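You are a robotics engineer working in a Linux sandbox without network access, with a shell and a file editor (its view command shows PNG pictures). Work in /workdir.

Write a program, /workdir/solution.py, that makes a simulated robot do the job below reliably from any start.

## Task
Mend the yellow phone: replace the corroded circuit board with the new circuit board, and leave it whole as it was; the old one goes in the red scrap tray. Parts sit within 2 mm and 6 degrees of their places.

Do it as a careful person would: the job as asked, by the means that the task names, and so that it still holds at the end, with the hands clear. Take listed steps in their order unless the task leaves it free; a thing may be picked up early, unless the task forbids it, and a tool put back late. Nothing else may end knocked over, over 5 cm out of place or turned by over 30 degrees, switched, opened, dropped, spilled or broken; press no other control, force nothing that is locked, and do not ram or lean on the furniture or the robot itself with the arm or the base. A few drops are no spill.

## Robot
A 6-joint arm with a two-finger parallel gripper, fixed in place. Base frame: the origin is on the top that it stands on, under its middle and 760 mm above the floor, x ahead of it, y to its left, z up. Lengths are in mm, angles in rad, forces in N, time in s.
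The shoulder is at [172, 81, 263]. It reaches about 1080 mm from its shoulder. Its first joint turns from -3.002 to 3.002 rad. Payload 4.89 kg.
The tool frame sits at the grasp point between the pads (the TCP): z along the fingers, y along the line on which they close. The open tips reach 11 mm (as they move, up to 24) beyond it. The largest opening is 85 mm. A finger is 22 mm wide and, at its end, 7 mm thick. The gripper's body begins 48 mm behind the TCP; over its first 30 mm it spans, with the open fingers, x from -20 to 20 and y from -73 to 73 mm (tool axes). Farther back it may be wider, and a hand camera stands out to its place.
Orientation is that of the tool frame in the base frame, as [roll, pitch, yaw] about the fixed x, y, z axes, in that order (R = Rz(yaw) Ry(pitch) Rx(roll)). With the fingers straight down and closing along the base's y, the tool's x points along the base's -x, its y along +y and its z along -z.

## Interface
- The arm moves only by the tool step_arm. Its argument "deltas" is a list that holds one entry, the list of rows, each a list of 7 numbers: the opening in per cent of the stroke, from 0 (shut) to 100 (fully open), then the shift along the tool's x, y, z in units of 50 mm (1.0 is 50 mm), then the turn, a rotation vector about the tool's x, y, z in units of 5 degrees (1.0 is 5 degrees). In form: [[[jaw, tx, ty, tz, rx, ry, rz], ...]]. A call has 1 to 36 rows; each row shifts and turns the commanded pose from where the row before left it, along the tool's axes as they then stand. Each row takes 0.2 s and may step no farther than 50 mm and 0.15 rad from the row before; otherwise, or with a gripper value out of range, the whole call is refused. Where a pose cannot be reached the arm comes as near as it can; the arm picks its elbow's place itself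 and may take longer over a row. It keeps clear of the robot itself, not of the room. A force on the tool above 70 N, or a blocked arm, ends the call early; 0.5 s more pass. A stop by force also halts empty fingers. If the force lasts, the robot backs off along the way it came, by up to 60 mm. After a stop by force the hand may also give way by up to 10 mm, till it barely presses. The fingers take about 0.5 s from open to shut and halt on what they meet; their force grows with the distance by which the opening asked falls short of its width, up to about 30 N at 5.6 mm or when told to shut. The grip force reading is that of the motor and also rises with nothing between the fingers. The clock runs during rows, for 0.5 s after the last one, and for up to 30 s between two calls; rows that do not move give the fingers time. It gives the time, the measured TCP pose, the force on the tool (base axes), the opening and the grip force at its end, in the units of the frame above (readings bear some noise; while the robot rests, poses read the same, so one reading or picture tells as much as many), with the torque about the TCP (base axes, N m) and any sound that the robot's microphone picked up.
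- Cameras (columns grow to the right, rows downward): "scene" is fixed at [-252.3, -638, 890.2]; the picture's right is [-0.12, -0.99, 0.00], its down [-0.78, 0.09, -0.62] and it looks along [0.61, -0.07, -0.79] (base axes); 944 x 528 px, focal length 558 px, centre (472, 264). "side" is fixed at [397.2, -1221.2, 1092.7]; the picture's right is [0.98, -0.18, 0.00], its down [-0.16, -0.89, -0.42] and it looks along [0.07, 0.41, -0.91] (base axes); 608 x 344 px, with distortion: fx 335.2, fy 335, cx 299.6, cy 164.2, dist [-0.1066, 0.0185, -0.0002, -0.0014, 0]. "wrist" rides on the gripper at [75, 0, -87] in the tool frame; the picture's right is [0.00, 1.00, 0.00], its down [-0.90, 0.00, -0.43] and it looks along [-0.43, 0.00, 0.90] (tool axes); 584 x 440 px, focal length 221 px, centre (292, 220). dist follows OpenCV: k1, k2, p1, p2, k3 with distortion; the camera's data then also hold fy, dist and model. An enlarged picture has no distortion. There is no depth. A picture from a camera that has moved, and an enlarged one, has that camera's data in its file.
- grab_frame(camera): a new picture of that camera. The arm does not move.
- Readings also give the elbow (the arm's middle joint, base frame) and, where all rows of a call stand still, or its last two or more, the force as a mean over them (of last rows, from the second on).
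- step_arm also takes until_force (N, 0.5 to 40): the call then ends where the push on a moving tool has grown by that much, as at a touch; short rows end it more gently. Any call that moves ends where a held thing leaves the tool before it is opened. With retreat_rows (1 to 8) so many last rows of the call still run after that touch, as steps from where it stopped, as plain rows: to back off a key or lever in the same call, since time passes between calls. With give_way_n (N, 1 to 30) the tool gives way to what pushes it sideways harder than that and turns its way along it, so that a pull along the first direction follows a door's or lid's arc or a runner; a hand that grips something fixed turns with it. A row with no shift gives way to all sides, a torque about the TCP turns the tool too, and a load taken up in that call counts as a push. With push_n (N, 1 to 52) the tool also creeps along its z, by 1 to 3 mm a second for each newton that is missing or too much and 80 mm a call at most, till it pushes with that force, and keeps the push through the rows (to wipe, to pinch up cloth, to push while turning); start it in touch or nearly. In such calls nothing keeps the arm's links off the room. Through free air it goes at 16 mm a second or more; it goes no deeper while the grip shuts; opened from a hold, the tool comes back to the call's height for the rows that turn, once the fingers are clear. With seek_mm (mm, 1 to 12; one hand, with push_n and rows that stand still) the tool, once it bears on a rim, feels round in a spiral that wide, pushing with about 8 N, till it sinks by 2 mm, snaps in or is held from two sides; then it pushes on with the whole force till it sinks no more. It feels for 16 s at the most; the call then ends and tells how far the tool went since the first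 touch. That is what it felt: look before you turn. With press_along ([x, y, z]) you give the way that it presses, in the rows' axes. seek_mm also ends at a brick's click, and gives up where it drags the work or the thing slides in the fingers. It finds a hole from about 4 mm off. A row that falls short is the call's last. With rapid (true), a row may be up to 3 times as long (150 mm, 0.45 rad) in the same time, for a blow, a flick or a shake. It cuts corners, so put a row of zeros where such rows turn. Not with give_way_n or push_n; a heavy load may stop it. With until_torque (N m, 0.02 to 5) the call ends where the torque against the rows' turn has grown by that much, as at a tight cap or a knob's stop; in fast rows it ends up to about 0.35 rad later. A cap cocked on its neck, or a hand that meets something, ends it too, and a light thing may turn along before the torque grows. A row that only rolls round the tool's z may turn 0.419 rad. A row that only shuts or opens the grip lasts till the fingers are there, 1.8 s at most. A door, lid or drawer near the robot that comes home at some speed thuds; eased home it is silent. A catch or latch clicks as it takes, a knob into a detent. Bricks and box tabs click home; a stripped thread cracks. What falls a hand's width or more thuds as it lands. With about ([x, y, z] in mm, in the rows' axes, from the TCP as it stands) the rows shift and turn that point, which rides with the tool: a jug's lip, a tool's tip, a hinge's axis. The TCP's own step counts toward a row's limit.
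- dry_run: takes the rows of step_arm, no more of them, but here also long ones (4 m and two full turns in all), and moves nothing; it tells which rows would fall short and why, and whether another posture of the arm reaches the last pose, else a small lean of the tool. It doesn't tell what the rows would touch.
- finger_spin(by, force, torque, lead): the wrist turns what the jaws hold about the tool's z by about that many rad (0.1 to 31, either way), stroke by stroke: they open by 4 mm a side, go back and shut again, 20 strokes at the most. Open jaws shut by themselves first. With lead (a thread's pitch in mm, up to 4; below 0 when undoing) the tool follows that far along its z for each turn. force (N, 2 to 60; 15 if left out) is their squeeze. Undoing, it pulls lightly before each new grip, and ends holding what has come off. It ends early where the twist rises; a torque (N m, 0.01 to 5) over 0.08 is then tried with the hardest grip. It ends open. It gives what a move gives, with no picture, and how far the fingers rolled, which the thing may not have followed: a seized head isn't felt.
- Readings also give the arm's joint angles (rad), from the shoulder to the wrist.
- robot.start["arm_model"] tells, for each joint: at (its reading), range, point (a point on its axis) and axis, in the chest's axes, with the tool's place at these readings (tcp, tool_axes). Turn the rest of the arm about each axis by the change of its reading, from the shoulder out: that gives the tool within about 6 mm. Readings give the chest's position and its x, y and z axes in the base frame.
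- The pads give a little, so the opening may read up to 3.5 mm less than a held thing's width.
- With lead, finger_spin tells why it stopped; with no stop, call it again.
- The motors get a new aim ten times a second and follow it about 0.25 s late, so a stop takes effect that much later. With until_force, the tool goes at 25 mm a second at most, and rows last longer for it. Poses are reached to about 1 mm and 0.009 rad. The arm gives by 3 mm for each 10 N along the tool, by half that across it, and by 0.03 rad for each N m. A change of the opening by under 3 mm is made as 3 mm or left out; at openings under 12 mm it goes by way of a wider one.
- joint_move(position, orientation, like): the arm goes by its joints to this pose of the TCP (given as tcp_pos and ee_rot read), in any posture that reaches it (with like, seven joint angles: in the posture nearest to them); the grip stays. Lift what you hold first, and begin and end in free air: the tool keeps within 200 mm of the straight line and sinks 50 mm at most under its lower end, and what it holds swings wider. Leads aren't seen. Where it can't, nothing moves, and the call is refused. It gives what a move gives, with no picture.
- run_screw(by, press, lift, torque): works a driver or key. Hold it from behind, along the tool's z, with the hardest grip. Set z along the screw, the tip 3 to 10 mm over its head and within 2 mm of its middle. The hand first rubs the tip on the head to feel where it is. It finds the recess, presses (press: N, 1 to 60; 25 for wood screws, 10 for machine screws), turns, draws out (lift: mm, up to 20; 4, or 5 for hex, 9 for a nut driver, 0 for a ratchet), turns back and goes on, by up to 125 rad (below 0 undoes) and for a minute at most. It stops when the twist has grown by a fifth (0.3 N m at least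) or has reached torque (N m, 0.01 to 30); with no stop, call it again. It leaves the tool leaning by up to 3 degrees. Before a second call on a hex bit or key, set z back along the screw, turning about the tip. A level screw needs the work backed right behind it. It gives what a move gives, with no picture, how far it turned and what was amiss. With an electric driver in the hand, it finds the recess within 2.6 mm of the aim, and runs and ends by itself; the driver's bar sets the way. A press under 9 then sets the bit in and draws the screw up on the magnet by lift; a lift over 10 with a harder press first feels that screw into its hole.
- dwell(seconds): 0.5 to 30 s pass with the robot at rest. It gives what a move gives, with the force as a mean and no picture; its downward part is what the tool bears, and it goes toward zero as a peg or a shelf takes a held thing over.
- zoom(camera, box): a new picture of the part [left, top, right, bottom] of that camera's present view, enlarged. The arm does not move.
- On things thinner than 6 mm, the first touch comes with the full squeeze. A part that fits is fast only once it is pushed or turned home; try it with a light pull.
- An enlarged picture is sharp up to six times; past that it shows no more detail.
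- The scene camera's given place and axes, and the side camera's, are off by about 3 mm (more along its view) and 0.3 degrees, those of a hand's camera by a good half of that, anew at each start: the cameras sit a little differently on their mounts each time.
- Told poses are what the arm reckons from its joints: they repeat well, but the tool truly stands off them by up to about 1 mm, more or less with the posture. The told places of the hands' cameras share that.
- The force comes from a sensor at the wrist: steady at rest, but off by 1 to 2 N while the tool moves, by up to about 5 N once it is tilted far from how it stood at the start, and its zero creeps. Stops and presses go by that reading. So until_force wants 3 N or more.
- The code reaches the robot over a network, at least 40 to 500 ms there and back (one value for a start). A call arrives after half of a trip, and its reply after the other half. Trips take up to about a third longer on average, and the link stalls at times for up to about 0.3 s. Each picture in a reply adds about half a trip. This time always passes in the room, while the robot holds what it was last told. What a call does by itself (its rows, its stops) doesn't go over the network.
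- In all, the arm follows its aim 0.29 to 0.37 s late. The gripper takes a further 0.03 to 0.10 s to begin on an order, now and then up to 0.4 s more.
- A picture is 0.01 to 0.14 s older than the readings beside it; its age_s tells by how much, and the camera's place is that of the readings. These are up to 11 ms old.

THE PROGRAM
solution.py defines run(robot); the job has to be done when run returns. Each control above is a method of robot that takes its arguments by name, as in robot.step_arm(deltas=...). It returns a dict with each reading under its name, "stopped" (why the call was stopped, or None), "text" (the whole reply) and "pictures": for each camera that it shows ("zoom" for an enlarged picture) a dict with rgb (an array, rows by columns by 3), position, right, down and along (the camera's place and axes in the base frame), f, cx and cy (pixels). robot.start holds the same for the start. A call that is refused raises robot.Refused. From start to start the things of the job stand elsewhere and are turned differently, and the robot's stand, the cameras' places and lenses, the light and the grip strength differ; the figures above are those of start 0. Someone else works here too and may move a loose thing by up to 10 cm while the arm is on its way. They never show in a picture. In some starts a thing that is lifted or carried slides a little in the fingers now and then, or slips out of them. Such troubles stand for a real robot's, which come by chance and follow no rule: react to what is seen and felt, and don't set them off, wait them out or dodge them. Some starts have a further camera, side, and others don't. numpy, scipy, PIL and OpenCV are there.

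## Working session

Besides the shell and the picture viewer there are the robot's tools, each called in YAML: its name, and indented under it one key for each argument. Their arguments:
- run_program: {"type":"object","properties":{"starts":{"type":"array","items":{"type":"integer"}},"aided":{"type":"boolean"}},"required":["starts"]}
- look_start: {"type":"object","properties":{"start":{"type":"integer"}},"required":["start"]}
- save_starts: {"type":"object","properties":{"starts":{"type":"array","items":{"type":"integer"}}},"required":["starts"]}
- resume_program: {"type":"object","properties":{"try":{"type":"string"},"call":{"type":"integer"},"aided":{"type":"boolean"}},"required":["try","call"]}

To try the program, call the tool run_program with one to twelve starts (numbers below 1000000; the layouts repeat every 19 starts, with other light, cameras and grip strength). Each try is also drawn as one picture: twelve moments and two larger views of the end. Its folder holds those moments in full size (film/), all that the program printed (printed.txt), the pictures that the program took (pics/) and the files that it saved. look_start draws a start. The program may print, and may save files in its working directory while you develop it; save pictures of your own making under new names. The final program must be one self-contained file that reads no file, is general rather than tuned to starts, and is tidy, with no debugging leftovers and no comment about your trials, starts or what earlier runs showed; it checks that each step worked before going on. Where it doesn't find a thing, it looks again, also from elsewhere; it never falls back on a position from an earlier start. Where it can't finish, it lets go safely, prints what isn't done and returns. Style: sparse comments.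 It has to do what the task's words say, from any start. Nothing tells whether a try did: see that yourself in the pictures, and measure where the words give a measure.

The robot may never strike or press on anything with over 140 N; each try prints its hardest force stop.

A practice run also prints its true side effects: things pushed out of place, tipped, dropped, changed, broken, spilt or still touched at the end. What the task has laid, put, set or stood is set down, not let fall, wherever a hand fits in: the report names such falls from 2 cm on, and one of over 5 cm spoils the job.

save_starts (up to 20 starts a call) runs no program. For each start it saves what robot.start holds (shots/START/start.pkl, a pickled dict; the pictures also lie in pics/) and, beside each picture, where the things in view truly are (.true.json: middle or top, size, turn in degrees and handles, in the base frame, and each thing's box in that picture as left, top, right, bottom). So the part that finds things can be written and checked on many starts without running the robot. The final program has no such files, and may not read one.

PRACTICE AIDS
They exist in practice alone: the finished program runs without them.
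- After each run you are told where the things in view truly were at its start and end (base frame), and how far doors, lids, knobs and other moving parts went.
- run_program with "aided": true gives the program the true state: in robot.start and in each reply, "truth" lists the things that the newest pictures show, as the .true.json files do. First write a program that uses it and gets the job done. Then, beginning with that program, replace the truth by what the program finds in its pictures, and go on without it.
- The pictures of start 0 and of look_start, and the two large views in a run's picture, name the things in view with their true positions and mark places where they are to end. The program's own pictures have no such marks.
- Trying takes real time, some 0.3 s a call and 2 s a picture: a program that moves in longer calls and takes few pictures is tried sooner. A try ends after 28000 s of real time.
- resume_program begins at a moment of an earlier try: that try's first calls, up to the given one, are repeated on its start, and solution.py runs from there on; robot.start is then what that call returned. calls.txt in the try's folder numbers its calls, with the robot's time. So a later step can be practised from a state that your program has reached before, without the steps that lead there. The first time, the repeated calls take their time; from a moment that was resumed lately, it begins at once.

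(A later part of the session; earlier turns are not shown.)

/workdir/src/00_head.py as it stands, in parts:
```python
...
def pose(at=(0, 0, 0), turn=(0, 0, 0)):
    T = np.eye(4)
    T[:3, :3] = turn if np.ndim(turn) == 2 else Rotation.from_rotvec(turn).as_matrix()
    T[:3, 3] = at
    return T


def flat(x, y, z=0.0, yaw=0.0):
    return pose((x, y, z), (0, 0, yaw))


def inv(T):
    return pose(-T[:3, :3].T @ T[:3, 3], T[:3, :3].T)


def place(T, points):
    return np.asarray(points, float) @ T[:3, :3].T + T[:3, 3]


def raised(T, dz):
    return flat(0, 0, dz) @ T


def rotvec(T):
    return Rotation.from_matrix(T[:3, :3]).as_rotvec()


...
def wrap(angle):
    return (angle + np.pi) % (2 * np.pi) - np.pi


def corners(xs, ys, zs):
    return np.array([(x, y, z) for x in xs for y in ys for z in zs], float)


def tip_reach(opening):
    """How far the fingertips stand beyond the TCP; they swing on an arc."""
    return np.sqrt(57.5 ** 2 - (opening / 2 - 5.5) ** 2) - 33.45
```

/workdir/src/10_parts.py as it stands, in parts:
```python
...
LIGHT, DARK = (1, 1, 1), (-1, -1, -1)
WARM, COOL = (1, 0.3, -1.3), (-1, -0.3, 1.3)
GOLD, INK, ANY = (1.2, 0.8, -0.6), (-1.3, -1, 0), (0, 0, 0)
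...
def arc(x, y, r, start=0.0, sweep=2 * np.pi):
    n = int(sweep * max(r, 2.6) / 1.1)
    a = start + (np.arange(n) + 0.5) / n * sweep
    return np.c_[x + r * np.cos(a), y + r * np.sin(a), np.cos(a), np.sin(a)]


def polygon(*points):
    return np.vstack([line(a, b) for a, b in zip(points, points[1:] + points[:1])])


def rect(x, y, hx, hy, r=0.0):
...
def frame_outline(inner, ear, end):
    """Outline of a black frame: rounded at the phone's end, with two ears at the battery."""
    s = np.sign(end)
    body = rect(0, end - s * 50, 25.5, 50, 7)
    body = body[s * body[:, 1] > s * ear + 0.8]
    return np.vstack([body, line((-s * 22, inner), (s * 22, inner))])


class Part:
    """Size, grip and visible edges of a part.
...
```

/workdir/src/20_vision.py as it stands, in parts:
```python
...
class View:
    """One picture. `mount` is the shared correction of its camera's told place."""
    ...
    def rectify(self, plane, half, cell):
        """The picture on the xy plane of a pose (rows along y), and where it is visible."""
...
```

```bash
cd /workdir/src; cat > 15_models.py <<'EOF'
def circuit_board(name):
    return Part(
        name, 0, (25.5, 59), 38.6, 40.2, tips=37.2,
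        marks=[(rect(0, 9, 22, 28), 41.3, ANY), (rect(-16, -44.7, 5, 9.5), 41.5, ANY),
               (rect(0, -47.2, 4.6, 4.6), 40.4, GOLD), (rect(0, -47.2, 8.1, 8.1, 1), 41.3, DARK)]
        + [(rect(x, 54.1, 1.2, 3.05), 40.3, GOLD) for x in range(-8, 9, 4)]
        + [(arc(s * x, y, 1.95), 40.1, ANY) for x, y in PINS for s in (-1, 1)],
        walls=[(rect(0, 0, 25.5, 59, 7), 40.2, ANY, 39.6)])


PINS = ((14, 50.15), (20, -27.2))
SHELL = Part(
    'shell', 0, (29, 62), 36, 50, tips=38,
    marks=[(rect(0, 5.85, 19.9, 30.9, 4), 50, INK), (rect(0, -47.2, 14.9, 7.95, 5), 50, INK),
           (arc(0, -47.2, 4.95), 50.4, LIGHT), (arc(0, -47.2, 3.75), 50.4, DARK),
           (arc(-10, -47.2, 2.15), 50.2, LIGHT)]
    + [(rect(x, 49.8, 0.6, 4), 50, INK) for x in range(-9, 10, 3)],
    walls=[(rect(0, 0, 29, 62, 9), 49.7, WARM, 35.8)])
BATTERY = Part(
    'battery', 9, (22.5, 29), 41.3, 47.3, tips=42.4,
    marks=[(rect(0, -17, 21.5, 2.35), 47.3, WARM), (polygon((-4.3, -6.45), (0, -12.05), (4.3, -6.45)), 47.3, DARK)],
    walls=[(rect(0, 9, 22.5, 29, 1.5), 47, LIGHT, 41.9)])
SPEAKER = Part(
    'loudspeaker', 46, (25.5, 13), 40.2, 47.6, tips=42,
    marks=[(rect(0, 49.3, 9.05, 6.3), 47.65, LIGHT), (rect(0, 49.3, 6.05, 3.8), 47.7, DARK)]
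    + [(arc(x, 50.1, 2.07), 47.45, ANY) for x in (-14, 14)],
    walls=[(frame_outline(39, 33, 59), 47.3, ANY, 40.4)])
COVER = Part(
    'camera cover', -37, (25.5, 22), 40.2, 47.6, tips=42,
    marks=[(rect(0, -27.15, 10.07, 3.05, 1), 47.6, LIGHT), (rect(0, -32.6, 21, 0.4), 47.65, LIGHT),
           (rect(-15.3, -48.85, 3.6, 0.66), 47.65, LIGHT), (rect(-16.8, -52.95, 5.1, 0.76), 47.65, LIGHT),
           (arc(0, -47.3, 5.03), 47.3, ANY)]
    + [(rect(x, -44.3, 0.36, 11), 47.7, LIGHT) for x in (-8.63, 8.63)],
    walls=[(frame_outline(-21.1, -15, -59), 47.4, ANY, 40.4)])
BLOCK = Part(
    'camera block', -47.2, (6, 6), 40.3, 45.2, tips=42.3, symmetry=4,
    marks=[(arc(0, -47.2, 2.86), 47.05, LIGHT), (arc(0, -47.2, 1.94), 47.1, DARK)],
    walls=[(rect(0, -47.2, 5.85, 5.85, 0.5), 45.1, ANY, 40.4), (arc(0, -47.2, 3.95), 46.5, DARK, 45.2)])
OLD_BOARD = circuit_board('corroded board')
NEW_BOARD = circuit_board('new board')
CHASSIS = Part(
    'chassis', 0, (29, 62), 30, 38.5,
    marks=[(rect(0, 0, 16.85, 55.85), 38.5, ANY)]
    + [(rect(0, y, 23.1, 4.5), 36.4, LIGHT) for y in (-66, 66)]
    + [(arc(s * x, y, 0.6), 44.9, GOLD) for x, y in PINS for s in (-1, 1)])
TRAY = Part('scrap tray', 0, (42.5, 77.5), 8, 30, symmetry=2, walls=[(rect(0, 0, 42.5, 77.5, 11), 29.5, WARM, 9)])


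EOF
cat > 30_arm.py <<'EOF'
# ---------------------------------------------------------------- moving

CAMERA = pose((75, 0, -87), np.array([[0, 1, 0], [-0.9024, 0, -0.431], [-0.431, 0, 0.9024]]).T)
STROKE = 85.0
ROLL_LIMIT = 2.95


class Arm:
    def __init__(self, robot):
        self.robot = robot
        self.mount = np.zeros(6)
        self.read(robot.start)
        self.aim = self.tool.copy()
        self.opening = min(self.width, STROKE)
        self.heard = ''
        self.lost = False

    def read(self, reply):
        self.tool = pose(reply['tcp_pos'], Rotation.from_euler('xyz', reply['ee_rot']).as_matrix())
        self.force = np.array(reply.get('mean force', reply['wrist_force']), float)
        self.width = reply['width']
        self.roll = reply['joint angles'][-1]

    def send(self, rows, **options):
        """Runs rows of (shift in mm, turn in rad) and tells whether they were cut short."""
        rows = [[100 * self.opening / STROKE, *map(float, np.r_[shift / 50, turn / np.radians(5)])] for shift, turn in rows]
        for first in range(0, len(rows), 36):
            reply = self.robot.step_arm(deltas=[rows[first:first + 36]], **options)
            self.read(reply)
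            self.heard += str(reply.get('heard', ''))
            if reply['stopped']:
                self.lost |= 'left the tool' in reply['stopped']
                self.aim = self.tool.copy()
                return True
        return False

    def move(self, *targets, step=40.0, free=True, **options):
        """Straight lines through the targets; `free` says that nothing is touched at the end."""
        rows = []
        for target in targets:
            shift, turn = (inv(self.aim) @ target)[:3, 3], self.turn_to(target)
            n = max(1, int(np.ceil(max(np.linalg.norm(shift) / step, np.linalg.norm(turn) / 0.14))))
            rows += [(Rotation.from_rotvec(-turn * i / n).apply(shift) / n, turn / n) for i in range(n)]
            self.aim = target.copy()
        stopped = self.send(rows + [(np.zeros(3), np.zeros(3))] * free, **options)
        if free and not stopped:
            drift = inv(self.aim) @ self.tool
            self.aim = self.aim @ pose(0.5 * drift[:3, 3], 0.5 * rotvec(drift))
        return stopped

    def turn_to(self, target):
        return rotvec(inv(self.aim) @ target)

    def roll_at(self, target):
        """The last joint's angle at an upright tool pose, unwrapped."""
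        bearing = lambda T: np.arctan2(T[1, 3], T[0, 3] - 60) - np.arcsin(min(1, 140 / np.hypot(T[1, 3], T[0, 3] - 60)))
        heading = lambda T: np.arctan2(T[1, 0], T[0, 0])
        return self.roll + wrap(bearing(target) - bearing(self.tool)) - wrap(heading(target) - heading(self.tool))

    def travel(self, target, height):
        """Up to `height` if need be, across, and down onto the target."""
        above = lambda T: raised(T, max(0, height - T[2, 3]))
        way = [above(self.aim)] if self.aim[2, 3] < height - 1 else []
        if abs(self.roll_at(target)) > np.pi:
            back = -np.sign(self.roll_at(target))
            way += [above(self.aim) @ pose(turn=(0, 0, back * 2.0 * k)) for k in (1, 2)
                    if abs(self.roll + back * 2.0 * k) < ROLL_LIMIT]
        way += [above(target)] + [target] * bool(target[2, 3] < height)
        return self.move(*way)

    def settle(self, target, tolerance=0.3, tries=5):
        """The joints move in steps of about 1 mm at the tool; slight leans land between those steps."""
        for k in range(tries + 1):
            error = self.tool[:3, 3] - target[:3, 3]
            if np.abs(error * (1, 1, 0.7)).max() < tolerance * (1 + 0.12 * k) or k == tries or self.lost:
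                return
            lean = 0.0012 * np.array([np.cos(2.4 * k), np.sin(2.4 * k), 0])
            self.move(target @ pose(turn=lean))

    def hold(self, rows=2):
        return self.send([(np.zeros(3), np.zeros(3))] * rows)

    def grip(self, opening):
        self.opening = float(np.clip(opening, 0, STROKE))
        return self.hold(3)

    def touch(self, target, force=4.0, step=1.0):
        """Moves toward the target and tells whether something stopped the tool."""
        return self.move(target, step=step, free=False, until_force=force)

    def blockers(self):
        half, tip = self.width / 2, tip_reach(self.width)
        solids = [corners((-45, 38), (-75, 75), (-62, -58))]
        for s in (-1, 1):
            pad = corners((-11.5, 11.5), (s * (half - 0.2), s * (half + 13)), (tip - 38, tip + 0.5))
            link = np.vstack([corners((-14, 14), (s * (half + 3), s * (half + 19)), (tip - 32,)),
                              corners((-20, 20), (s * (half + 1), s * (half + 34)), (tip - 52,)),
                              corners((-20, 20), (s * (0.6 * half + 2), s * (half + 34)), (-62,))])
            solids += [pad, link]
        return [place(self.tool, solid) for solid in solids]

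    def look(self, points=None, hidden=()):
        """A hand camera picture, enlarged onto the points if there are any."""
        if points is None:
            picture = self.robot.grab_frame(camera='wrist')['pictures']['wrist']
        else:
            lens = self.robot.start['pictures']['wrist']
            size = np.array(lens['rgb'].shape[1::-1])
            q = place(inv(self.tool @ CAMERA), points)
            uv = np.clip(lens['f'] * q[:, :2] / np.maximum(q[:, 2:], 5) + (lens['cx'], lens['cy']), 0, size)
            half = np.maximum(np.ptp(uv, axis=0), size / 6) / 2
            middle = np.clip((uv.min(0) + uv.max(0)) / 2, half, size - half)
            box = [int(v) for v in np.r_[middle - half, middle + half]]
            picture = self.robot.zoom(camera='wrist', box=box)['pictures']['zoom']
        return View(picture, self.mount, self.blockers() + list(hidden))


EOF
cat > /workdir/dev/t_coarse.py <<'EOF'
import sys,pickle,json
exec(''.join(open(f'/workdir/src/{n}').read() for n in ('00_head.py','10_parts.py','15_models.py','20_vision.py','25_colour.py')))
import glob
for d in sorted(glob.glob('/workdir/shots/*'),key=lambda s:int(s.split('/')[-1])):
    s=pickle.load(open(d+'/start.pkl','rb'))
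    t=[t for t in json.load(open(d+'/pics/000_scene.true.json'))['things'] if t['name']=='phone shell'][0]['centre']
    print(d.split('/')[-1],end=' ')
    for c,p in s['pictures'].items():
        C=yellow_spots(View(p))
        print(c,[(round(float(q),2),int(np.hypot(*(x[:2]-t[:2])))) for q,x in C[:3]],end=' ')
    print()
EOF
cat > 25_colour.py <<'EOF'
def hues(rgb):
    """Masks of yellow, blue and red pixels."""
    r, g, b = np.moveaxis(rgb + 6, -1, 0)
    return ((r > 1.5 * b) & (g > 1.3 * b) & (g > 0.58 * r) & (r > 0.92 * g) & (r > 70),
            (b > 1.22 * r) & (b > 1.03 * g) & (g > 0.95 * r),
            (r > 1.5 * g) & (r > 1.45 * b))


def yellow_spots(view):
    """Places of phone-sized yellow things that lie among blue, each with a score, best first."""
    cell = 3.0
    image, seen, xs, ys = view.rectify(flat(0, 0, SHELL.top - 4), (1150, 1150), cell)
    yellow, blue, _ = (mask & seen for mask in hues(image))
    count, labels, stats, middles = cv2.connectedComponentsWithStats(
        cv2.morphologyEx(yellow.astype(np.uint8), cv2.MORPH_CLOSE, np.ones((3, 3), np.uint8)))
    spots = []
    for k in range(1, count):
        if not 900 < stats[k, cv2.CC_STAT_AREA] * cell ** 2 < 14000:
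            continue
        rows, cols = np.nonzero(labels == k)
        (x, y), sides, _ = cv2.minAreaRect(np.c_[xs[cols], ys[rows]].astype(np.float32))
        distance = np.hypot(xs - x, ys[:, None] - y)
        ring = seen & (distance > 60) & (distance < 120)
        likeness = np.exp(-np.sum((np.log((np.sort(sides) + 1) / (64, 126)) / 0.45) ** 2))
        spots.append(((blue[ring].sum() / max(ring.sum(), 1) + 0.05) * likeness, np.array([x, y, 0.0])))
    return sorted(spots, key=lambda spot: -spot[0])


EOF
cd /workdir; time python3 dev/t_coarse.py
```

```text
0 scene [(0.78, 4), (0.14, 220), (0.11, 248)] wrist [(0.85, 0), (0.16, 187), (0.05, 138)] side [(0.82, 4), (0.13, 235), (0.05, 133)] 
1 scene [(0.64, 17), (0.31, 199), (0.13, 345)] wrist [(0.31, 194), (0.01, 51), (0.0, 1041)] side [(0.91, 3), (0.1, 280), (0.09, 219)] 
2 scene [(0.74, 14), (0.21, 185), (0.13, 329)] wrist [(0.63, 6), (0.02, 305), (0.01, 315)] side [(0.88, 3), (0.1, 291), (0.08, 216)] 
3 scene [(0.78, 2), (0.12, 218), (0.11, 238)] wrist [(0.19, 164), (0.03, 236), (0.01, 1073)] side [(0.91, 3), (0.11, 230), (0.09, 288)] 
4 scene [(0.64, 8), (0.37, 200), (0.11, 329)] wrist [(0.87, 3), (0.13, 241), (0.09, 203)] side [(0.91, 1), (0.13, 223), (0.1, 285)] 
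5 scene [(0.75, 6), (0.12, 228), (0.1, 200)] wrist [(0.26, 164), (0.22, 35), (0.17, 216)] side [(0.27, 201), (0.15, 224), (0.05, 306)] 
6 scene [(0.82, 9), (0.49, 1140), (0.11, 239)] wrist [(0.57, 3), (0.09, 164), (0.06, 189)] side [(0.87, 4), (0.09, 284), (0.05, 252)] 
7 scene [(0.84, 8), (0.12, 320), (0.09, 167)] wrist [(0.43, 5), (0.18, 305), (0.02, 230)] side [(0.82, 13), (0.2, 152), (0.13, 253)] 
8 scene [(0.7, 13), (0.35, 193), (0.15, 200)] wrist [(0.38, 13), (0.31, 180), (0.17, 155)] side [(0.88, 2), (0.09, 287), (0.08, 139)] 
9 scene [(0.73, 5), (0.11, 227), (0.1, 247)] wrist [(0.85, 5), (0.56, 192), (0.08, 191)] side [(0.1, 229), (0.05, 275), (0.05, 620)] 
10 scene [(0.72, 1), (0.21, 178), (0.11, 323)] wrist [(0.75, 4), (0.19, 195), (0.05, 635)] side [(0.9, 3), (0.1, 297), (0.08, 220)] 
11 scene [(0.74, 0), (0.13, 248), (0.02, 124)] wrist [(0.74, 4), (0.19, 158), (0.11, 257)] side [(0.87, 6), (0.14, 212), (0.1, 276)] 
12 scene [(0.84, 0), (0.12, 241), (0.05, 224)] wrist [(0.13, 140), (0.03, 250), (0.03, 1003)] side [(0.44, 25), (0.12, 263), (0.03, 515)] 
13 scene [(0.76, 3), (0.3, 180), (0.11, 319)] wrist [(0.74, 6), (0.1, 276), (0.04, 648)] side [(0.91, 4), (0.1, 303), (0.05, 145)] 
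14 scene [(0.53, 6), (0.14, 218), (0.12, 333)] wrist [(0.86, 0), (0.13, 255), (0.07, 202)] side [(0.88, 3), (0.13, 230), (0.09, 294)] 
15 scene [(0.84, 6), (0.14, 214), (0.12, 232)] wrist [(0.76, 0), (0.14, 242), (0.06, 593)] side [(0.05, 829), (0.03, 16), (0.02, 234)] 
16 scene [(0.72, 14), (0.32, 199), (0.11, 337)] wrist [(0.82, 0), (0.16, 181), (0.13, 257)] side [(0.88, 1), (0.12, 149), (0.1, 294)] 
17 scene [(0.87, 6), (0.27, 697), (0.12, 256)] wrist [(0.77, 8), (0.04, 281), (0.0, 296)] side [(0.37, 253), (0.14, 373), (0.05, 677)] 
18 scene [(0.81, 9), (0.16, 164), (0.14, 181)] wrist [(0.8, 1), (0.12, 220), (0.04, 371)] side [(0.18, 200), (0.13, 255), (0.05, 157)] 
real	0m11.049s
user	0m10.468s
sys	0m0.736s
```

```bash
cd /workdir; ls; ls src dev runs; cat src/00_head.py src/10_parts.py src/15_models.py
```

```text
dev
pics
runs
shots
solution.py
src
start0
dev:
base.py
card.py
lm.py
mont.py
o1.py
ortho0.py
refine.py
t_coarse.py

runs:
002_start1
003_start1
004_start1
005_start1
006_start1

src:
00_head.py
10_parts.py
15_models.py
20_vision.py
25_colour.py
30_arm.py
"""Replaces the yellow phone's corroded circuit board.

Poses are 4x4 matrices in mm. A part's frame is that of the phone while the part
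is in its place: x across the phone, y toward the loudspeaker, z up from the bench.
"""
import cv2
import numpy as np
from scipy import fft
from scipy.spatial.transform import Rotation


class Trouble(Exception):
    pass


def pose(at=(0, 0, 0), turn=(0, 0, 0)):
    T = np.eye(4)
    T[:3, :3] = turn if np.ndim(turn) == 2 else Rotation.from_rotvec(turn).as_matrix()
    T[:3, 3] = at
    return T


def flat(x, y, z=0.0, yaw=0.0):
    return pose((x, y, z), (0, 0, yaw))


def inv(T):
    return pose(-T[:3, :3].T @ T[:3, 3], T[:3, :3].T)


def place(T, points):
    return np.asarray(points, float) @ T[:3, :3].T + T[:3, 3]


def raised(T, dz):
    return flat(0, 0, dz) @ T


def rotvec(T):
    return Rotation.from_matrix(T[:3, :3]).as_rotvec()


def yaw_of(T):
    return np.arctan2(T[1, 0] - T[0, 1], T[0, 0] + T[1, 1])


def tilt_of(T):
    return np.arccos(np.clip(T[2, 2], -1, 1))


def wrap(angle):
    return (angle + np.pi) % (2 * np.pi) - np.pi


def corners(xs, ys, zs):
    return np.array([(x, y, z) for x in xs for y in ys for z in zs], float)


def tip_reach(opening):
    """How far the fingertips stand beyond the TCP; they swing on an arc."""
    return np.sqrt(57.5 ** 2 - (opening / 2 - 5.5) ** 2) - 33.45


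# ---------------------------------------------------------------- the parts

LIGHT, DARK = (1, 1, 1), (-1, -1, -1)
WARM, COOL = (1, 0.3, -1.3), (-1, -0.3, 1.3)
GOLD, INK, ANY = (1.2, 0.8, -0.6), (-1.3, -1, 0), (0, 0, 0)


def line(a, b):
    """Points along an edge and their normals, which point to the right of a -> b."""
    a, b = np.array(a, float), np.array(b, float)
    length = np.linalg.norm(b - a)
    along = (b - a) / length
    if length < 2.2:
        return np.zeros((0, 4))
    s = np.linspace(0.8, length - 0.8, max(2, int(length / 1.3)))
    return np.c_[a + s[:, None] * along, np.tile((along[1], -along[0]), (len(s), 1))]


def arc(x, y, r, start=0.0, sweep=2 * np.pi):
    n = int(sweep * max(r, 2.6) / 1.1)
    a = start + (np.arange(n) + 0.5) / n * sweep
    return np.c_[x + r * np.cos(a), y + r * np.sin(a), np.cos(a), np.sin(a)]


def polygon(*points):
    return np.vstack([line(a, b) for a, b in zip(points, points[1:] + points[:1])])


def rect(x, y, hx, hy, r=0.0):
    a, b = hx - r, hy - r
    edges = [line((x + hx, y - b), (x + hx, y + b)), line((x + a, y + hy), (x - a, y + hy)),
             line((x - hx, y + b), (x - hx, y - b)), line((x - a, y - hy), (x + a, y - hy))]
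    if r > 2:
        edges += [arc(x + i * a, y + j * b, r, k * np.pi / 2, np.pi / 2)
                  for k, (i, j) in enumerate(((1, 1), (-1, 1), (-1, -1), (1, -1)))]
    return np.vstack(edges)


def frame_outline(inner, ear, end):
    """Outline of a black frame: rounded at the phone's end, with two ears at the battery."""
    s = np.sign(end)
    body = rect(0, end - s * 50, 25.5, 50, 7)
    body = body[s * body[:, 1] > s * ear + 0.8]
    return np.vstack([body, line((-s * 22, inner), (s * 22, inner))])


class Part:
    """Size, grip and visible edges of a part.

    marks: (edge points, height, colour of the inside against the outside) of flat prints.
    walls: the same with the wall's foot added, for outlines.
    """

    def __init__(self, name, middle, half, foot, top, tips=None, marks=(), walls=(), symmetry=1):
        self.name, self.half, self.foot, self.top, self.tips = name, half, foot, top, tips
        self.width = 2 * half[0]
        self.symmetry = symmetry
        self.middle = np.array([0, middle, top], float)
        self.box = corners((-half[0], half[0]), (middle - half[1], middle + half[1]), (foot, top))
        groups = [(e, z, tint, z) for e, z, tint in marks] + list(walls)
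        table = np.vstack([np.c_[e, np.tile((z, low, *tint), (len(e), 1))] for e, z, tint, low in groups])
        self.points = table[:, [0, 1, 4]]
        self.normals = np.c_[table[:, 2:4], np.zeros(len(table))]
        self.lows = table[:, 5]
        self.tints = table[:, 6:] / np.maximum(np.linalg.norm(table[:, 6:], axis=1, keepdims=True), 1e-9)
        self.is_mark = self.lows == self.points[:, 2]


def circuit_board(name):
    return Part(
        name, 0, (25.5, 59), 38.6, 40.2, tips=37.2,
        marks=[(rect(0, 9, 22, 28), 41.3, ANY), (rect(-16, -44.7, 5, 9.5), 41.5, ANY),
               (rect(0, -47.2, 4.6, 4.6), 40.4, GOLD), (rect(0, -47.2, 8.1, 8.1, 1), 41.3, DARK)]
        + [(rect(x, 54.1, 1.2, 3.05), 40.3, GOLD) for x in range(-8, 9, 4)]
        + [(arc(s * x, y, 1.95), 40.1, ANY) for x, y in PINS for s in (-1, 1)],
        walls=[(rect(0, 0, 25.5, 59, 7), 40.2, ANY, 39.6)])


PINS = ((14, 50.15), (20, -27.2))
SHELL = Part(
    'shell', 0, (29, 62), 36, 50, tips=38,
    marks=[(rect(0, 5.85, 19.9, 30.9, 4), 50, INK), (rect(0, -47.2, 14.9, 7.95, 5), 50, INK),
           (arc(0, -47.2, 4.95), 50.4, LIGHT), (arc(0, -47.2, 3.75), 50.4, DARK),
           (arc(-10, -47.2, 2.15), 50.2, LIGHT)]
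    + [(rect(x, 49.8, 0.6, 4), 50, INK) for x in range(-9, 10, 3)],
    walls=[(rect(0, 0, 29, 62, 9), 49.7, WARM, 35.8)])
BATTERY = Part(
    'battery', 9, (22.5, 29), 41.3, 47.3, tips=42.4,
    marks=[(rect(0, -17, 21.5, 2.35), 47.3, WARM), (polygon((-4.3, -6.45), (0, -12.05), (4.3, -6.45)), 47.3, DARK)],
    walls=[(rect(0, 9, 22.5, 29, 1.5), 47, LIGHT, 41.9)])
SPEAKER = Part(
    'loudspeaker', 46, (25.5, 13), 40.2, 47.6, tips=42,
    marks=[(rect(0, 49.3, 9.05, 6.3), 47.65, LIGHT), (rect(0, 49.3, 6.05, 3.8), 47.7, DARK)]
    + [(arc(x, 50.1, 2.07), 47.45, ANY) for x in (-14, 14)],
    walls=[(frame_outline(39, 33, 59), 47.3, ANY, 40.4)])
COVER = Part(
    'camera cover', -37, (25.5, 22), 40.2, 47.6, tips=42,
    marks=[(rect(0, -27.15, 10.07, 3.05, 1), 47.6, LIGHT), (rect(0, -32.6, 21, 0.4), 47.65, LIGHT),
           (rect(-15.3, -48.85, 3.6, 0.66), 47.65, LIGHT), (rect(-16.8, -52.95, 5.1, 0.76), 47.65, LIGHT),
           (arc(0, -47.3, 5.03), 47.3, ANY)]
    + [(rect(x, -44.3, 0.36, 11), 47.7, LIGHT) for x in (-8.63, 8.63)],
    walls=[(frame_outline(-21.1, -15, -59), 47.4, ANY, 40.4)])
BLOCK = Part(
    'camera block', -47.2, (6, 6), 40.3, 45.2, tips=42.3, symmetry=4,
    marks=[(arc(0, -47.2, 2.86), 47.05, LIGHT), (arc(0, -47.2, 1.94), 47.1, DARK)],
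    walls=[(rect(0, -47.2, 5.85, 5.85, 0.5), 45.1, ANY, 40.4), (arc(0, -47.2, 3.95), 46.5, DARK, 45.2)])
OLD_BOARD = circuit_board('corroded board')
NEW_BOARD = circuit_board('new board')
CHASSIS = Part(
    'chassis', 0, (29, 62), 30, 38.5,
    marks=[(rect(0, 0, 16.85, 55.85), 38.5, ANY)]
    + [(rect(0, y, 23.1, 4.5), 36.4, LIGHT) for y in (-66, 66)]
    + [(arc(s * x, y, 0.6), 44.9, GOLD) for x, y in PINS for s in (-1, 1)])
TRAY = Part('scrap tray', 0, (42.5, 77.5), 8, 30, symmetry=2, walls=[(rect(0, 0, 42.5, 77.5, 11), 29.5, WARM, 9)])
```

```bash
cd /workdir; cat src/20_vision.py src/25_colour.py src/30_arm.py
```

```text
# ---------------------------------------------------------------- seeing

class View:
    """One picture. `mount` is the shared correction of its camera's told place."""

    def __init__(self, picture, mount=None, blockers=()):
        self.rgb = np.asarray(picture['rgb'])[..., :3].astype(np.float32)
        axes = np.column_stack([picture['right'], picture['down'], picture['along']])
        self.told = pose(picture['position'], Rotation.from_matrix(axes).as_matrix())
        self.focal = np.array([picture['f'], picture.get('fy', picture['f'])])
        self.centre = np.array([picture['cx'], picture['cy']]) - 0.5
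        self.dist = picture.get('dist')
        self.mount = np.zeros(6) if mount is None else mount
        self.clear = np.ones(self.rgb.shape[:2], np.uint8)
        for solid in blockers:
            hull = cv2.convexHull(np.clip(self.project(solid), -2e4, 2e4).round().astype(np.int32))
            cv2.fillConvexPoly(self.clear, hull, 0)

    def camera(self, mount=None):
        mount = self.mount if mount is None else mount
        return self.told @ pose(mount[:3], mount[3:])

    def project(self, points, mount=None):
        q = place(inv(self.camera(mount)), points)
        xy = q[..., :2] / np.maximum(q[..., 2:], 1.0)
        if self.dist is not None:
            r2 = np.minimum((xy ** 2).sum(-1, keepdims=True), 2.0)
            xy = xy * (1 + self.dist[0] * r2 + self.dist[1] * r2 ** 2)
        return xy * self.focal + self.centre

    def sample(self, uv, image=None):
        uv = np.clip(uv, -1e4, 1e4).astype(np.float32)
        image = self.rgb if image is None else image
        return cv2.remap(image, uv[..., 0], uv[..., 1], cv2.INTER_LINEAR, borderMode=cv2.BORDER_REPLICATE)

    def shows(self, uv):
        col, row = np.round(np.clip(uv, -9, 1e4)).astype(int).transpose(-1, *range(uv.ndim - 1))
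        h, w = self.clear.shape
        inside = (col > 0) & (col < w - 1) & (row > 0) & (row < h - 1)
        return inside & (self.clear[np.clip(row, 0, h - 1), np.clip(col, 0, w - 1)] > 0)

    def scale(self, point):
        """Pixels per mm at a point."""
        return self.focal[0] / max(place(inv(self.camera()), point)[2], 1.0)

    def rectify(self, plane, half, cell):
        """The picture on the xy plane of a pose (rows along y), and where it is visible."""
        xs, ys = (np.arange(-int(h / cell), int(h / cell) + 1) * cell for h in half)
        x, y = np.meshgrid(xs, ys)
        uv = self.project(place(plane, np.stack([x, y, 0 * x], -1)))
        blur = 0.4 * cell * self.scale(plane[:3, 3])
        image = cv2.GaussianBlur(self.rgb, (0, 0), blur) if blur > 0.5 else self.rgb
        return self.sample(uv, image), self.shows(uv), xs, ys


class Edges:
    """The edges that a view shows within `span` mm of where a posed part has its own."""

    def __init__(self, view, part, T, span):
        self.view = view
        points = part.points.copy()
        facing = ((place(inv(T), view.camera()[:3, 3]) - points) * part.normals).sum(1) > 0
        points[facing, 2] = part.lows[facing]
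        uv = view.project(place(T, points))
        along = view.project(place(T, points + np.cross((0, 0, 1), part.normals) * 0.1)) - uv
        out = view.project(place(T, points + part.normals * 0.1)) - uv
        along /= np.linalg.norm(along, axis=1, keepdims=True) + 1e-12
        normal = along[:, ::-1] * (1, -1)
        normal *= np.sign((normal * out).sum(1, keepdims=True))
        density = np.maximum((normal * out).sum(1) * 10, 0.05)
        margin = (0.8 * density + 1)[:, None] * normal
        keep = view.shows(uv + margin) & view.shows(uv - margin)
        self.index = np.flatnonzero(keep)
        self.points, self.normal, self.density = points[keep], normal[keep], density[keep]
        self.polar = part.tints[keep].sum(1).clip(-1, 1)
        self.is_mark = part.is_mark[keep]
        self.target = uv[keep]
        self.found = np.zeros(len(self.index), bool)
        self.offset = np.zeros(len(self.index))
        if len(self.index):
            self.locate(along[keep], part.tints[keep], span)
        self.sigma = np.hypot(np.where(self.is_mark, 0.1, 0.35), 0.3 / self.density)

    def locate(self, along, tints, span):
        scale = np.median(self.density)
        reach = np.maximum(span * self.density, 1.5)[:, None]
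        s = np.arange(-np.ceil(reach.max()) - 2, np.ceil(reach.max()) + 2.1, 0.5)
        image = cv2.GaussianBlur(self.view.rgb, (0, 0), max(0.6, 0.11 * scale))
        ray = self.target[:, None] + s[None, :, None] * self.normal[:, None]
        profile = sum(self.view.sample(ray + k * scale * along[:, None], image) for k in (-0.35, 0, 0.35)) / 3
        change = (profile[:, 2:] - profile[:, :-2]) * max(1.0, 0.2 * scale)
        s = s[1:-1]
        response = np.where(tints.any(1)[:, None], -(change * tints[:, None]).sum(2), np.linalg.norm(change, axis=2))
        peak = np.zeros(response.shape, bool)
        peak[:, 1:-1] = (response[:, 1:-1] >= response[:, :-2]) & (response[:, 1:-1] > response[:, 2:])
        worth = np.sqrt(response.clip(0)) * (1 - 0.5 * (s / reach) ** 2) * (peak & (np.abs(s) <= reach))
        rows, k = np.arange(len(worth)), worth.argmax(1).clip(1, len(s) - 2)
        a, b, c = (response[rows, k + i] for i in (-1, 0, 1))
        shift = s[k] + 0.25 * (a - c) / np.minimum(a - 2 * b + c, -1e-6)
        self.found = (worth[rows, k] > 0) & (b > 3.5)
        shift = np.where(self.found, shift, 0)
        self.offset = shift / self.density
        self.target = self.target + shift[:, None] * self.normal

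    def misfit(self, T, bloom, mount=None):
        """Distances in mm; light areas look `bloom` pixels wider than they are."""
        uv = self.view.project(place(T, self.points), mount)
        return (((uv - self.target) * self.normal).sum(1) + bloom * self.polar) / self.density * self.found


def solve(misfit, x, spread, sigma, width):
    """Robust Gauss-Newton; x is drawn toward zero with the given spread."""
    for _ in range(4):
        r = misfit(x)
        J = np.column_stack([(misfit(x + d) - r) / 1e-3 for d in np.diag(spread) * 1e-3])
        w = 0.4 / sigma ** 2 / (1 + (r / np.maximum(width, 1.5 * sigma)) ** 2) ** 2
        x = x - spread * np.linalg.solve(J.T @ (J * w[:, None]) + np.eye(len(x)), J.T @ (w * r) + x / spread)
    return x


def nudged(part, T, x):
    return T @ pose(part.middle) @ pose(x[:3], x[3:6]) @ pose(-part.middle)


def agreement(part, views, T):
    """Share of the part's visible edges that the views show in their places."""
    edges = [Edges(view, part, T, 0.9) for view in views]
    weight = np.concatenate([np.where(e.is_mark, 1.0, 0.4) for e in edges])
    good = np.concatenate([e.found & (np.abs(e.offset) < 2.2 * e.sigma + 0.1) for e in edges])
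    whole = np.where(part.is_mark, 1.0, 0.4).sum()
    return (weight * good).sum() / max(weight.sum(), 0.5 * whole)


def fit(part, views, T, spread, spans=(2.0, 1.2, 0.7, 0.5), calibrate=False):
    """Refines a part's pose; with `calibrate`, the hand camera's mount as well."""
    mount = views[0].mount
    start = mount.copy()
    spread = np.r_[spread, 0.4, [3, 3, 3, 0.004, 0.004, 0.004] if calibrate else []]
    x = np.zeros(len(spread))
    for span in spans:
        edges = [Edges(view, part, nudged(part, T, x), span) for view in views]

        def misfit(x):
            trial = start + x[7:] if calibrate else None
            return np.concatenate([e.misfit(nudged(part, T, x), x[6], trial) for e in edges])

        x = solve(misfit, x, spread, np.concatenate([e.sigma for e in edges]), 0.5 * span - 0.1)
        if calibrate:
            mount[:] = start + x[7:]
    T = nudged(part, T, x)
    return T, agreement(part, views, T)


def candidates(part, view, T, radius, swing, count=4):
    """Poses within `radius` mm and `swing` rad of T, in its plane, whose edges match the view."""
    size = np.hypot(*part.half)
    plane = T @ pose(part.middle)
    cell = max(0.8 / view.scale(plane[:3, 3]), min(size / 45, 0.8), 0.3)
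    image, seen, xs, ys = view.rectify(plane, (radius + size + 3,) * 2, cell)
    gx, gy = (cv2.Sobel(image, cv2.CV_32F, *d) / 8 for d in ((1, 0), (0, 1)))
    soft = lambda a: cv2.GaussianBlur(a.sum(2), (0, 0), 0.9)
    field = (soft(gx * gx - gy * gy) + 2j * soft(gx * gy)) / (soft(gx * gx + gy * gy) + 30)
    field = field * cv2.erode(seen.astype(np.uint8), np.ones((5, 5), np.uint8))
    shape = [fft.next_fast_len(n) for n in field.shape]
    spectrum = fft.fft2(field.astype(np.complex64), shape)
    eye = place(inv(plane), view.camera()[:3, 3])
    lean = (eye[0] + 1j * eye[1]) / eye[2]
    points = part.points - part.middle
    spots, normals = points[:, 0] + 1j * points[:, 1], part.normals[:, 0] + 1j * part.normals[:, 1]
    weight = np.where(part.is_mark, 1.0, 0.6)
    step = min(2 * cell / size, 0.12)
    swing = min(swing, np.pi / part.symmetry)
    best, best_yaw = np.full(field.shape, -np.inf), np.zeros(field.shape)
    for yaw in np.linspace(-swing, swing, 2 * int(np.ceil(swing / step)) + 1):
        at = (spots * np.exp(1j * yaw) - points[:, 2] * lean) / cell
        stamp = np.zeros(shape, np.complex64)
        np.add.at(stamp, (np.round(at.imag).astype(int), np.round(at.real).astype(int)),
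                  weight * (normals * np.exp(1j * yaw)) ** 2)
        score = fft.ifft2(spectrum * fft.fft2(stamp).conj()).real[:len(ys), :len(xs)]
        best_yaw[score > best] = yaw
        best = np.maximum(best, score)
    best[(np.abs(ys)[:, None] > radius) | (np.abs(xs) > radius)] = -np.inf
    poses = []
    for _ in range(count):
        row, col = np.unravel_index(best.argmax(), best.shape)
        if best[row, col] < 0.12 * weight.sum():
            break
        poses.append(nudged(part, T, (xs[col], ys[row], 0, 0, 0, best_yaw[row, col])))
        best[np.hypot(ys[:, None] - ys[row], xs - xs[col]) < 3] = -np.inf
    return poses


def search(part, view, guesses, radius, swing, spread):
    """The best pose of a part near any of the guesses, and its agreement."""
    results = [(None, 0.0)]
    for guess in guesses:
        for T in candidates(part, view, guess, radius, swing):
            results.append(fit(part, [view], T, spread))
            if results[-1][1] > 0.85:
                return results[-1]
    return max(results, key=lambda result: result[1])


def hues(rgb):
    """Masks of yellow, blue and red pixels."""
    r, g, b = np.moveaxis(rgb + 6, -1, 0)
    return ((r > 1.5 * b) & (g > 1.3 * b) & (g > 0.58 * r) & (r > 0.92 * g) & (r > 70),
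            (b > 1.22 * r) & (b > 1.03 * g) & (g > 0.95 * r),
            (r > 1.5 * g) & (r > 1.45 * b))


def yellow_spots(view):
    """Places of phone-sized yellow things that lie among blue, each with a score, best first."""
    cell = 3.0
    image, seen, xs, ys = view.rectify(flat(0, 0, SHELL.top - 4), (1150, 1150), cell)
    yellow, blue, _ = (mask & seen for mask in hues(image))
    count, labels, stats, middles = cv2.connectedComponentsWithStats(
        cv2.morphologyEx(yellow.astype(np.uint8), cv2.MORPH_CLOSE, np.ones((3, 3), np.uint8)))
    spots = []
    for k in range(1, count):
        if not 900 < stats[k, cv2.CC_STAT_AREA] * cell ** 2 < 14000:
            continue
        rows, cols = np.nonzero(labels == k)
        (x, y), sides, _ = cv2.minAreaRect(np.c_[xs[cols], ys[rows]].astype(np.float32))
        distance = np.hypot(xs - x, ys[:, None] - y)
        ring = seen & (distance > 60) & (distance < 120)
        likeness = np.exp(-np.sum((np.log((np.sort(sides) + 1) / (64, 126)) / 0.45) ** 2))
        spots.append(((blue[ring].sum() / max(ring.sum(), 1) + 0.05) * likeness, np.array([x, y, 0.0])))
    return sorted(spots, key=lambda spot: -spot[0])


# ---------------------------------------------------------------- moving

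CAMERA = pose((75, 0, -87), np.array([[0, 1, 0], [-0.9024, 0, -0.431], [-0.431, 0, 0.9024]]).T)
STROKE = 85.0
ROLL_LIMIT = 2.95


class Arm:
    def __init__(self, robot):
        self.robot = robot
        self.mount = np.zeros(6)
        self.read(robot.start)
        self.aim = self.tool.copy()
        self.opening = min(self.width, STROKE)
        self.heard = ''
        self.lost = False

    def read(self, reply):
        self.tool = pose(reply['tcp_pos'], Rotation.from_euler('xyz', reply['ee_rot']).as_matrix())
        self.force = np.array(reply.get('mean force', reply['wrist_force']), float)
        self.width = reply['width']
        self.roll = reply['joint angles'][-1]

    def send(self, rows, **options):
        """Runs rows of (shift in mm, turn in rad) and tells whether they were cut short."""
        rows = [[100 * self.opening / STROKE, *map(float, np.r_[shift / 50, turn / np.radians(5)])] for shift, turn in rows]
        for first in range(0, len(rows), 36):
            reply = self.robot.step_arm(deltas=[rows[first:first + 36]], **options)
            self.read(reply)
            self.heard += str(reply.get('heard', ''))
            if reply['stopped']:
                self.lost |= 'left the tool' in reply['stopped']
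                self.aim = self.tool.copy()
                return True
        return False

    def move(self, *targets, step=40.0, free=True, **options):
        """Straight lines through the targets; `free` says that nothing is touched at the end."""
        rows = []
        for target in targets:
            shift, turn = (inv(self.aim) @ target)[:3, 3], self.turn_to(target)
            n = max(1, int(np.ceil(max(np.linalg.norm(shift) / step, np.linalg.norm(turn) / 0.14))))
            rows += [(Rotation.from_rotvec(-turn * i / n).apply(shift) / n, turn / n) for i in range(n)]
            self.aim = target.copy()
        stopped = self.send(rows + [(np.zeros(3), np.zeros(3))] * free, **options)
        if free and not stopped:
            drift = inv(self.aim) @ self.tool
            self.aim = self.aim @ pose(0.5 * drift[:3, 3], 0.5 * rotvec(drift))
        return stopped

    def turn_to(self, target):
        return rotvec(inv(self.aim) @ target)

    def roll_at(self, target):
        """The last joint's angle at an upright tool pose, unwrapped."""
        bearing = lambda T: np.arctan2(T[1, 3], T[0, 3] - 60) - np.arcsin(min(1, 140 / np.hypot(T[1, 3], T[0, 3] - 60)))
        heading = lambda T: np.arctan2(T[1, 0], T[0, 0])
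        return self.roll + wrap(bearing(target) - bearing(self.tool)) - wrap(heading(target) - heading(self.tool))

    def travel(self, target, height):
        """Up to `height` if need be, across, and down onto the target."""
        above = lambda T: raised(T, max(0, height - T[2, 3]))
        way = [above(self.aim)] if self.aim[2, 3] < height - 1 else []
        if abs(self.roll_at(target)) > np.pi:
            back = -np.sign(self.roll_at(target))
            way += [above(self.aim) @ pose(turn=(0, 0, back * 2.0 * k)) for k in (1, 2)
                    if abs(self.roll + back * 2.0 * k) < ROLL_LIMIT]
        way += [above(target)] + [target] * bool(target[2, 3] < height)
        return self.move(*way)

    def settle(self, target, tolerance=0.3, tries=5):
        """The joints move in steps of about 1 mm at the tool; slight leans land between those steps."""
        for k in range(tries + 1):
            error = self.tool[:3, 3] - target[:3, 3]
            if np.abs(error * (1, 1, 0.7)).max() < tolerance * (1 + 0.12 * k) or k == tries or self.lost:
                return
            lean = 0.0012 * np.array([np.cos(2.4 * k), np.sin(2.4 * k), 0])
            self.move(target @ pose(turn=lean))

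    def hold(self, rows=2):
        return self.send([(np.zeros(3), np.zeros(3))] * rows)

    def grip(self, opening):
        self.opening = float(np.clip(opening, 0, STROKE))
        return self.hold(3)

    def touch(self, target, force=4.0, step=1.0):
        """Moves toward the target and tells whether something stopped the tool."""
        return self.move(target, step=step, free=False, until_force=force)

    def blockers(self):
        half, tip = self.width / 2, tip_reach(self.width)
        solids = [corners((-45, 38), (-75, 75), (-62, -58))]
        for s in (-1, 1):
            pad = corners((-11.5, 11.5), (s * (half - 0.2), s * (half + 13)), (tip - 38, tip + 0.5))
            link = np.vstack([corners((-14, 14), (s * (half + 3), s * (half + 19)), (tip - 32,)),
                              corners((-20, 20), (s * (half + 1), s * (half + 34)), (tip - 52,)),
                              corners((-20, 20), (s * (0.6 * half + 2), s * (half + 34)), (-62,))])
            solids += [pad, link]
        return [place(self.tool, solid) for solid in solids]

    def look(self, points=None, hidden=()):
        """A hand camera picture, enlarged onto the points if there are any."""
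        if points is None:
            picture = self.robot.grab_frame(camera='wrist')['pictures']['wrist']
        else:
            lens = self.robot.start['pictures']['wrist']
            size = np.array(lens['rgb'].shape[1::-1])
            q = place(inv(self.tool @ CAMERA), points)
            uv = np.clip(lens['f'] * q[:, :2] / np.maximum(q[:, 2:], 5) + (lens['cx'], lens['cy']), 0, size)
            half = np.maximum(np.ptp(uv, axis=0), size / 6) / 2
            middle = np.clip((uv.min(0) + uv.max(0)) / 2, half, size - half)
            box = [int(v) for v in np.r_[middle - half, middle + half]]
            picture = self.robot.zoom(camera='wrist', box=box)['pictures']['zoom']
        return View(picture, self.mount, self.blockers() + list(hidden))
```

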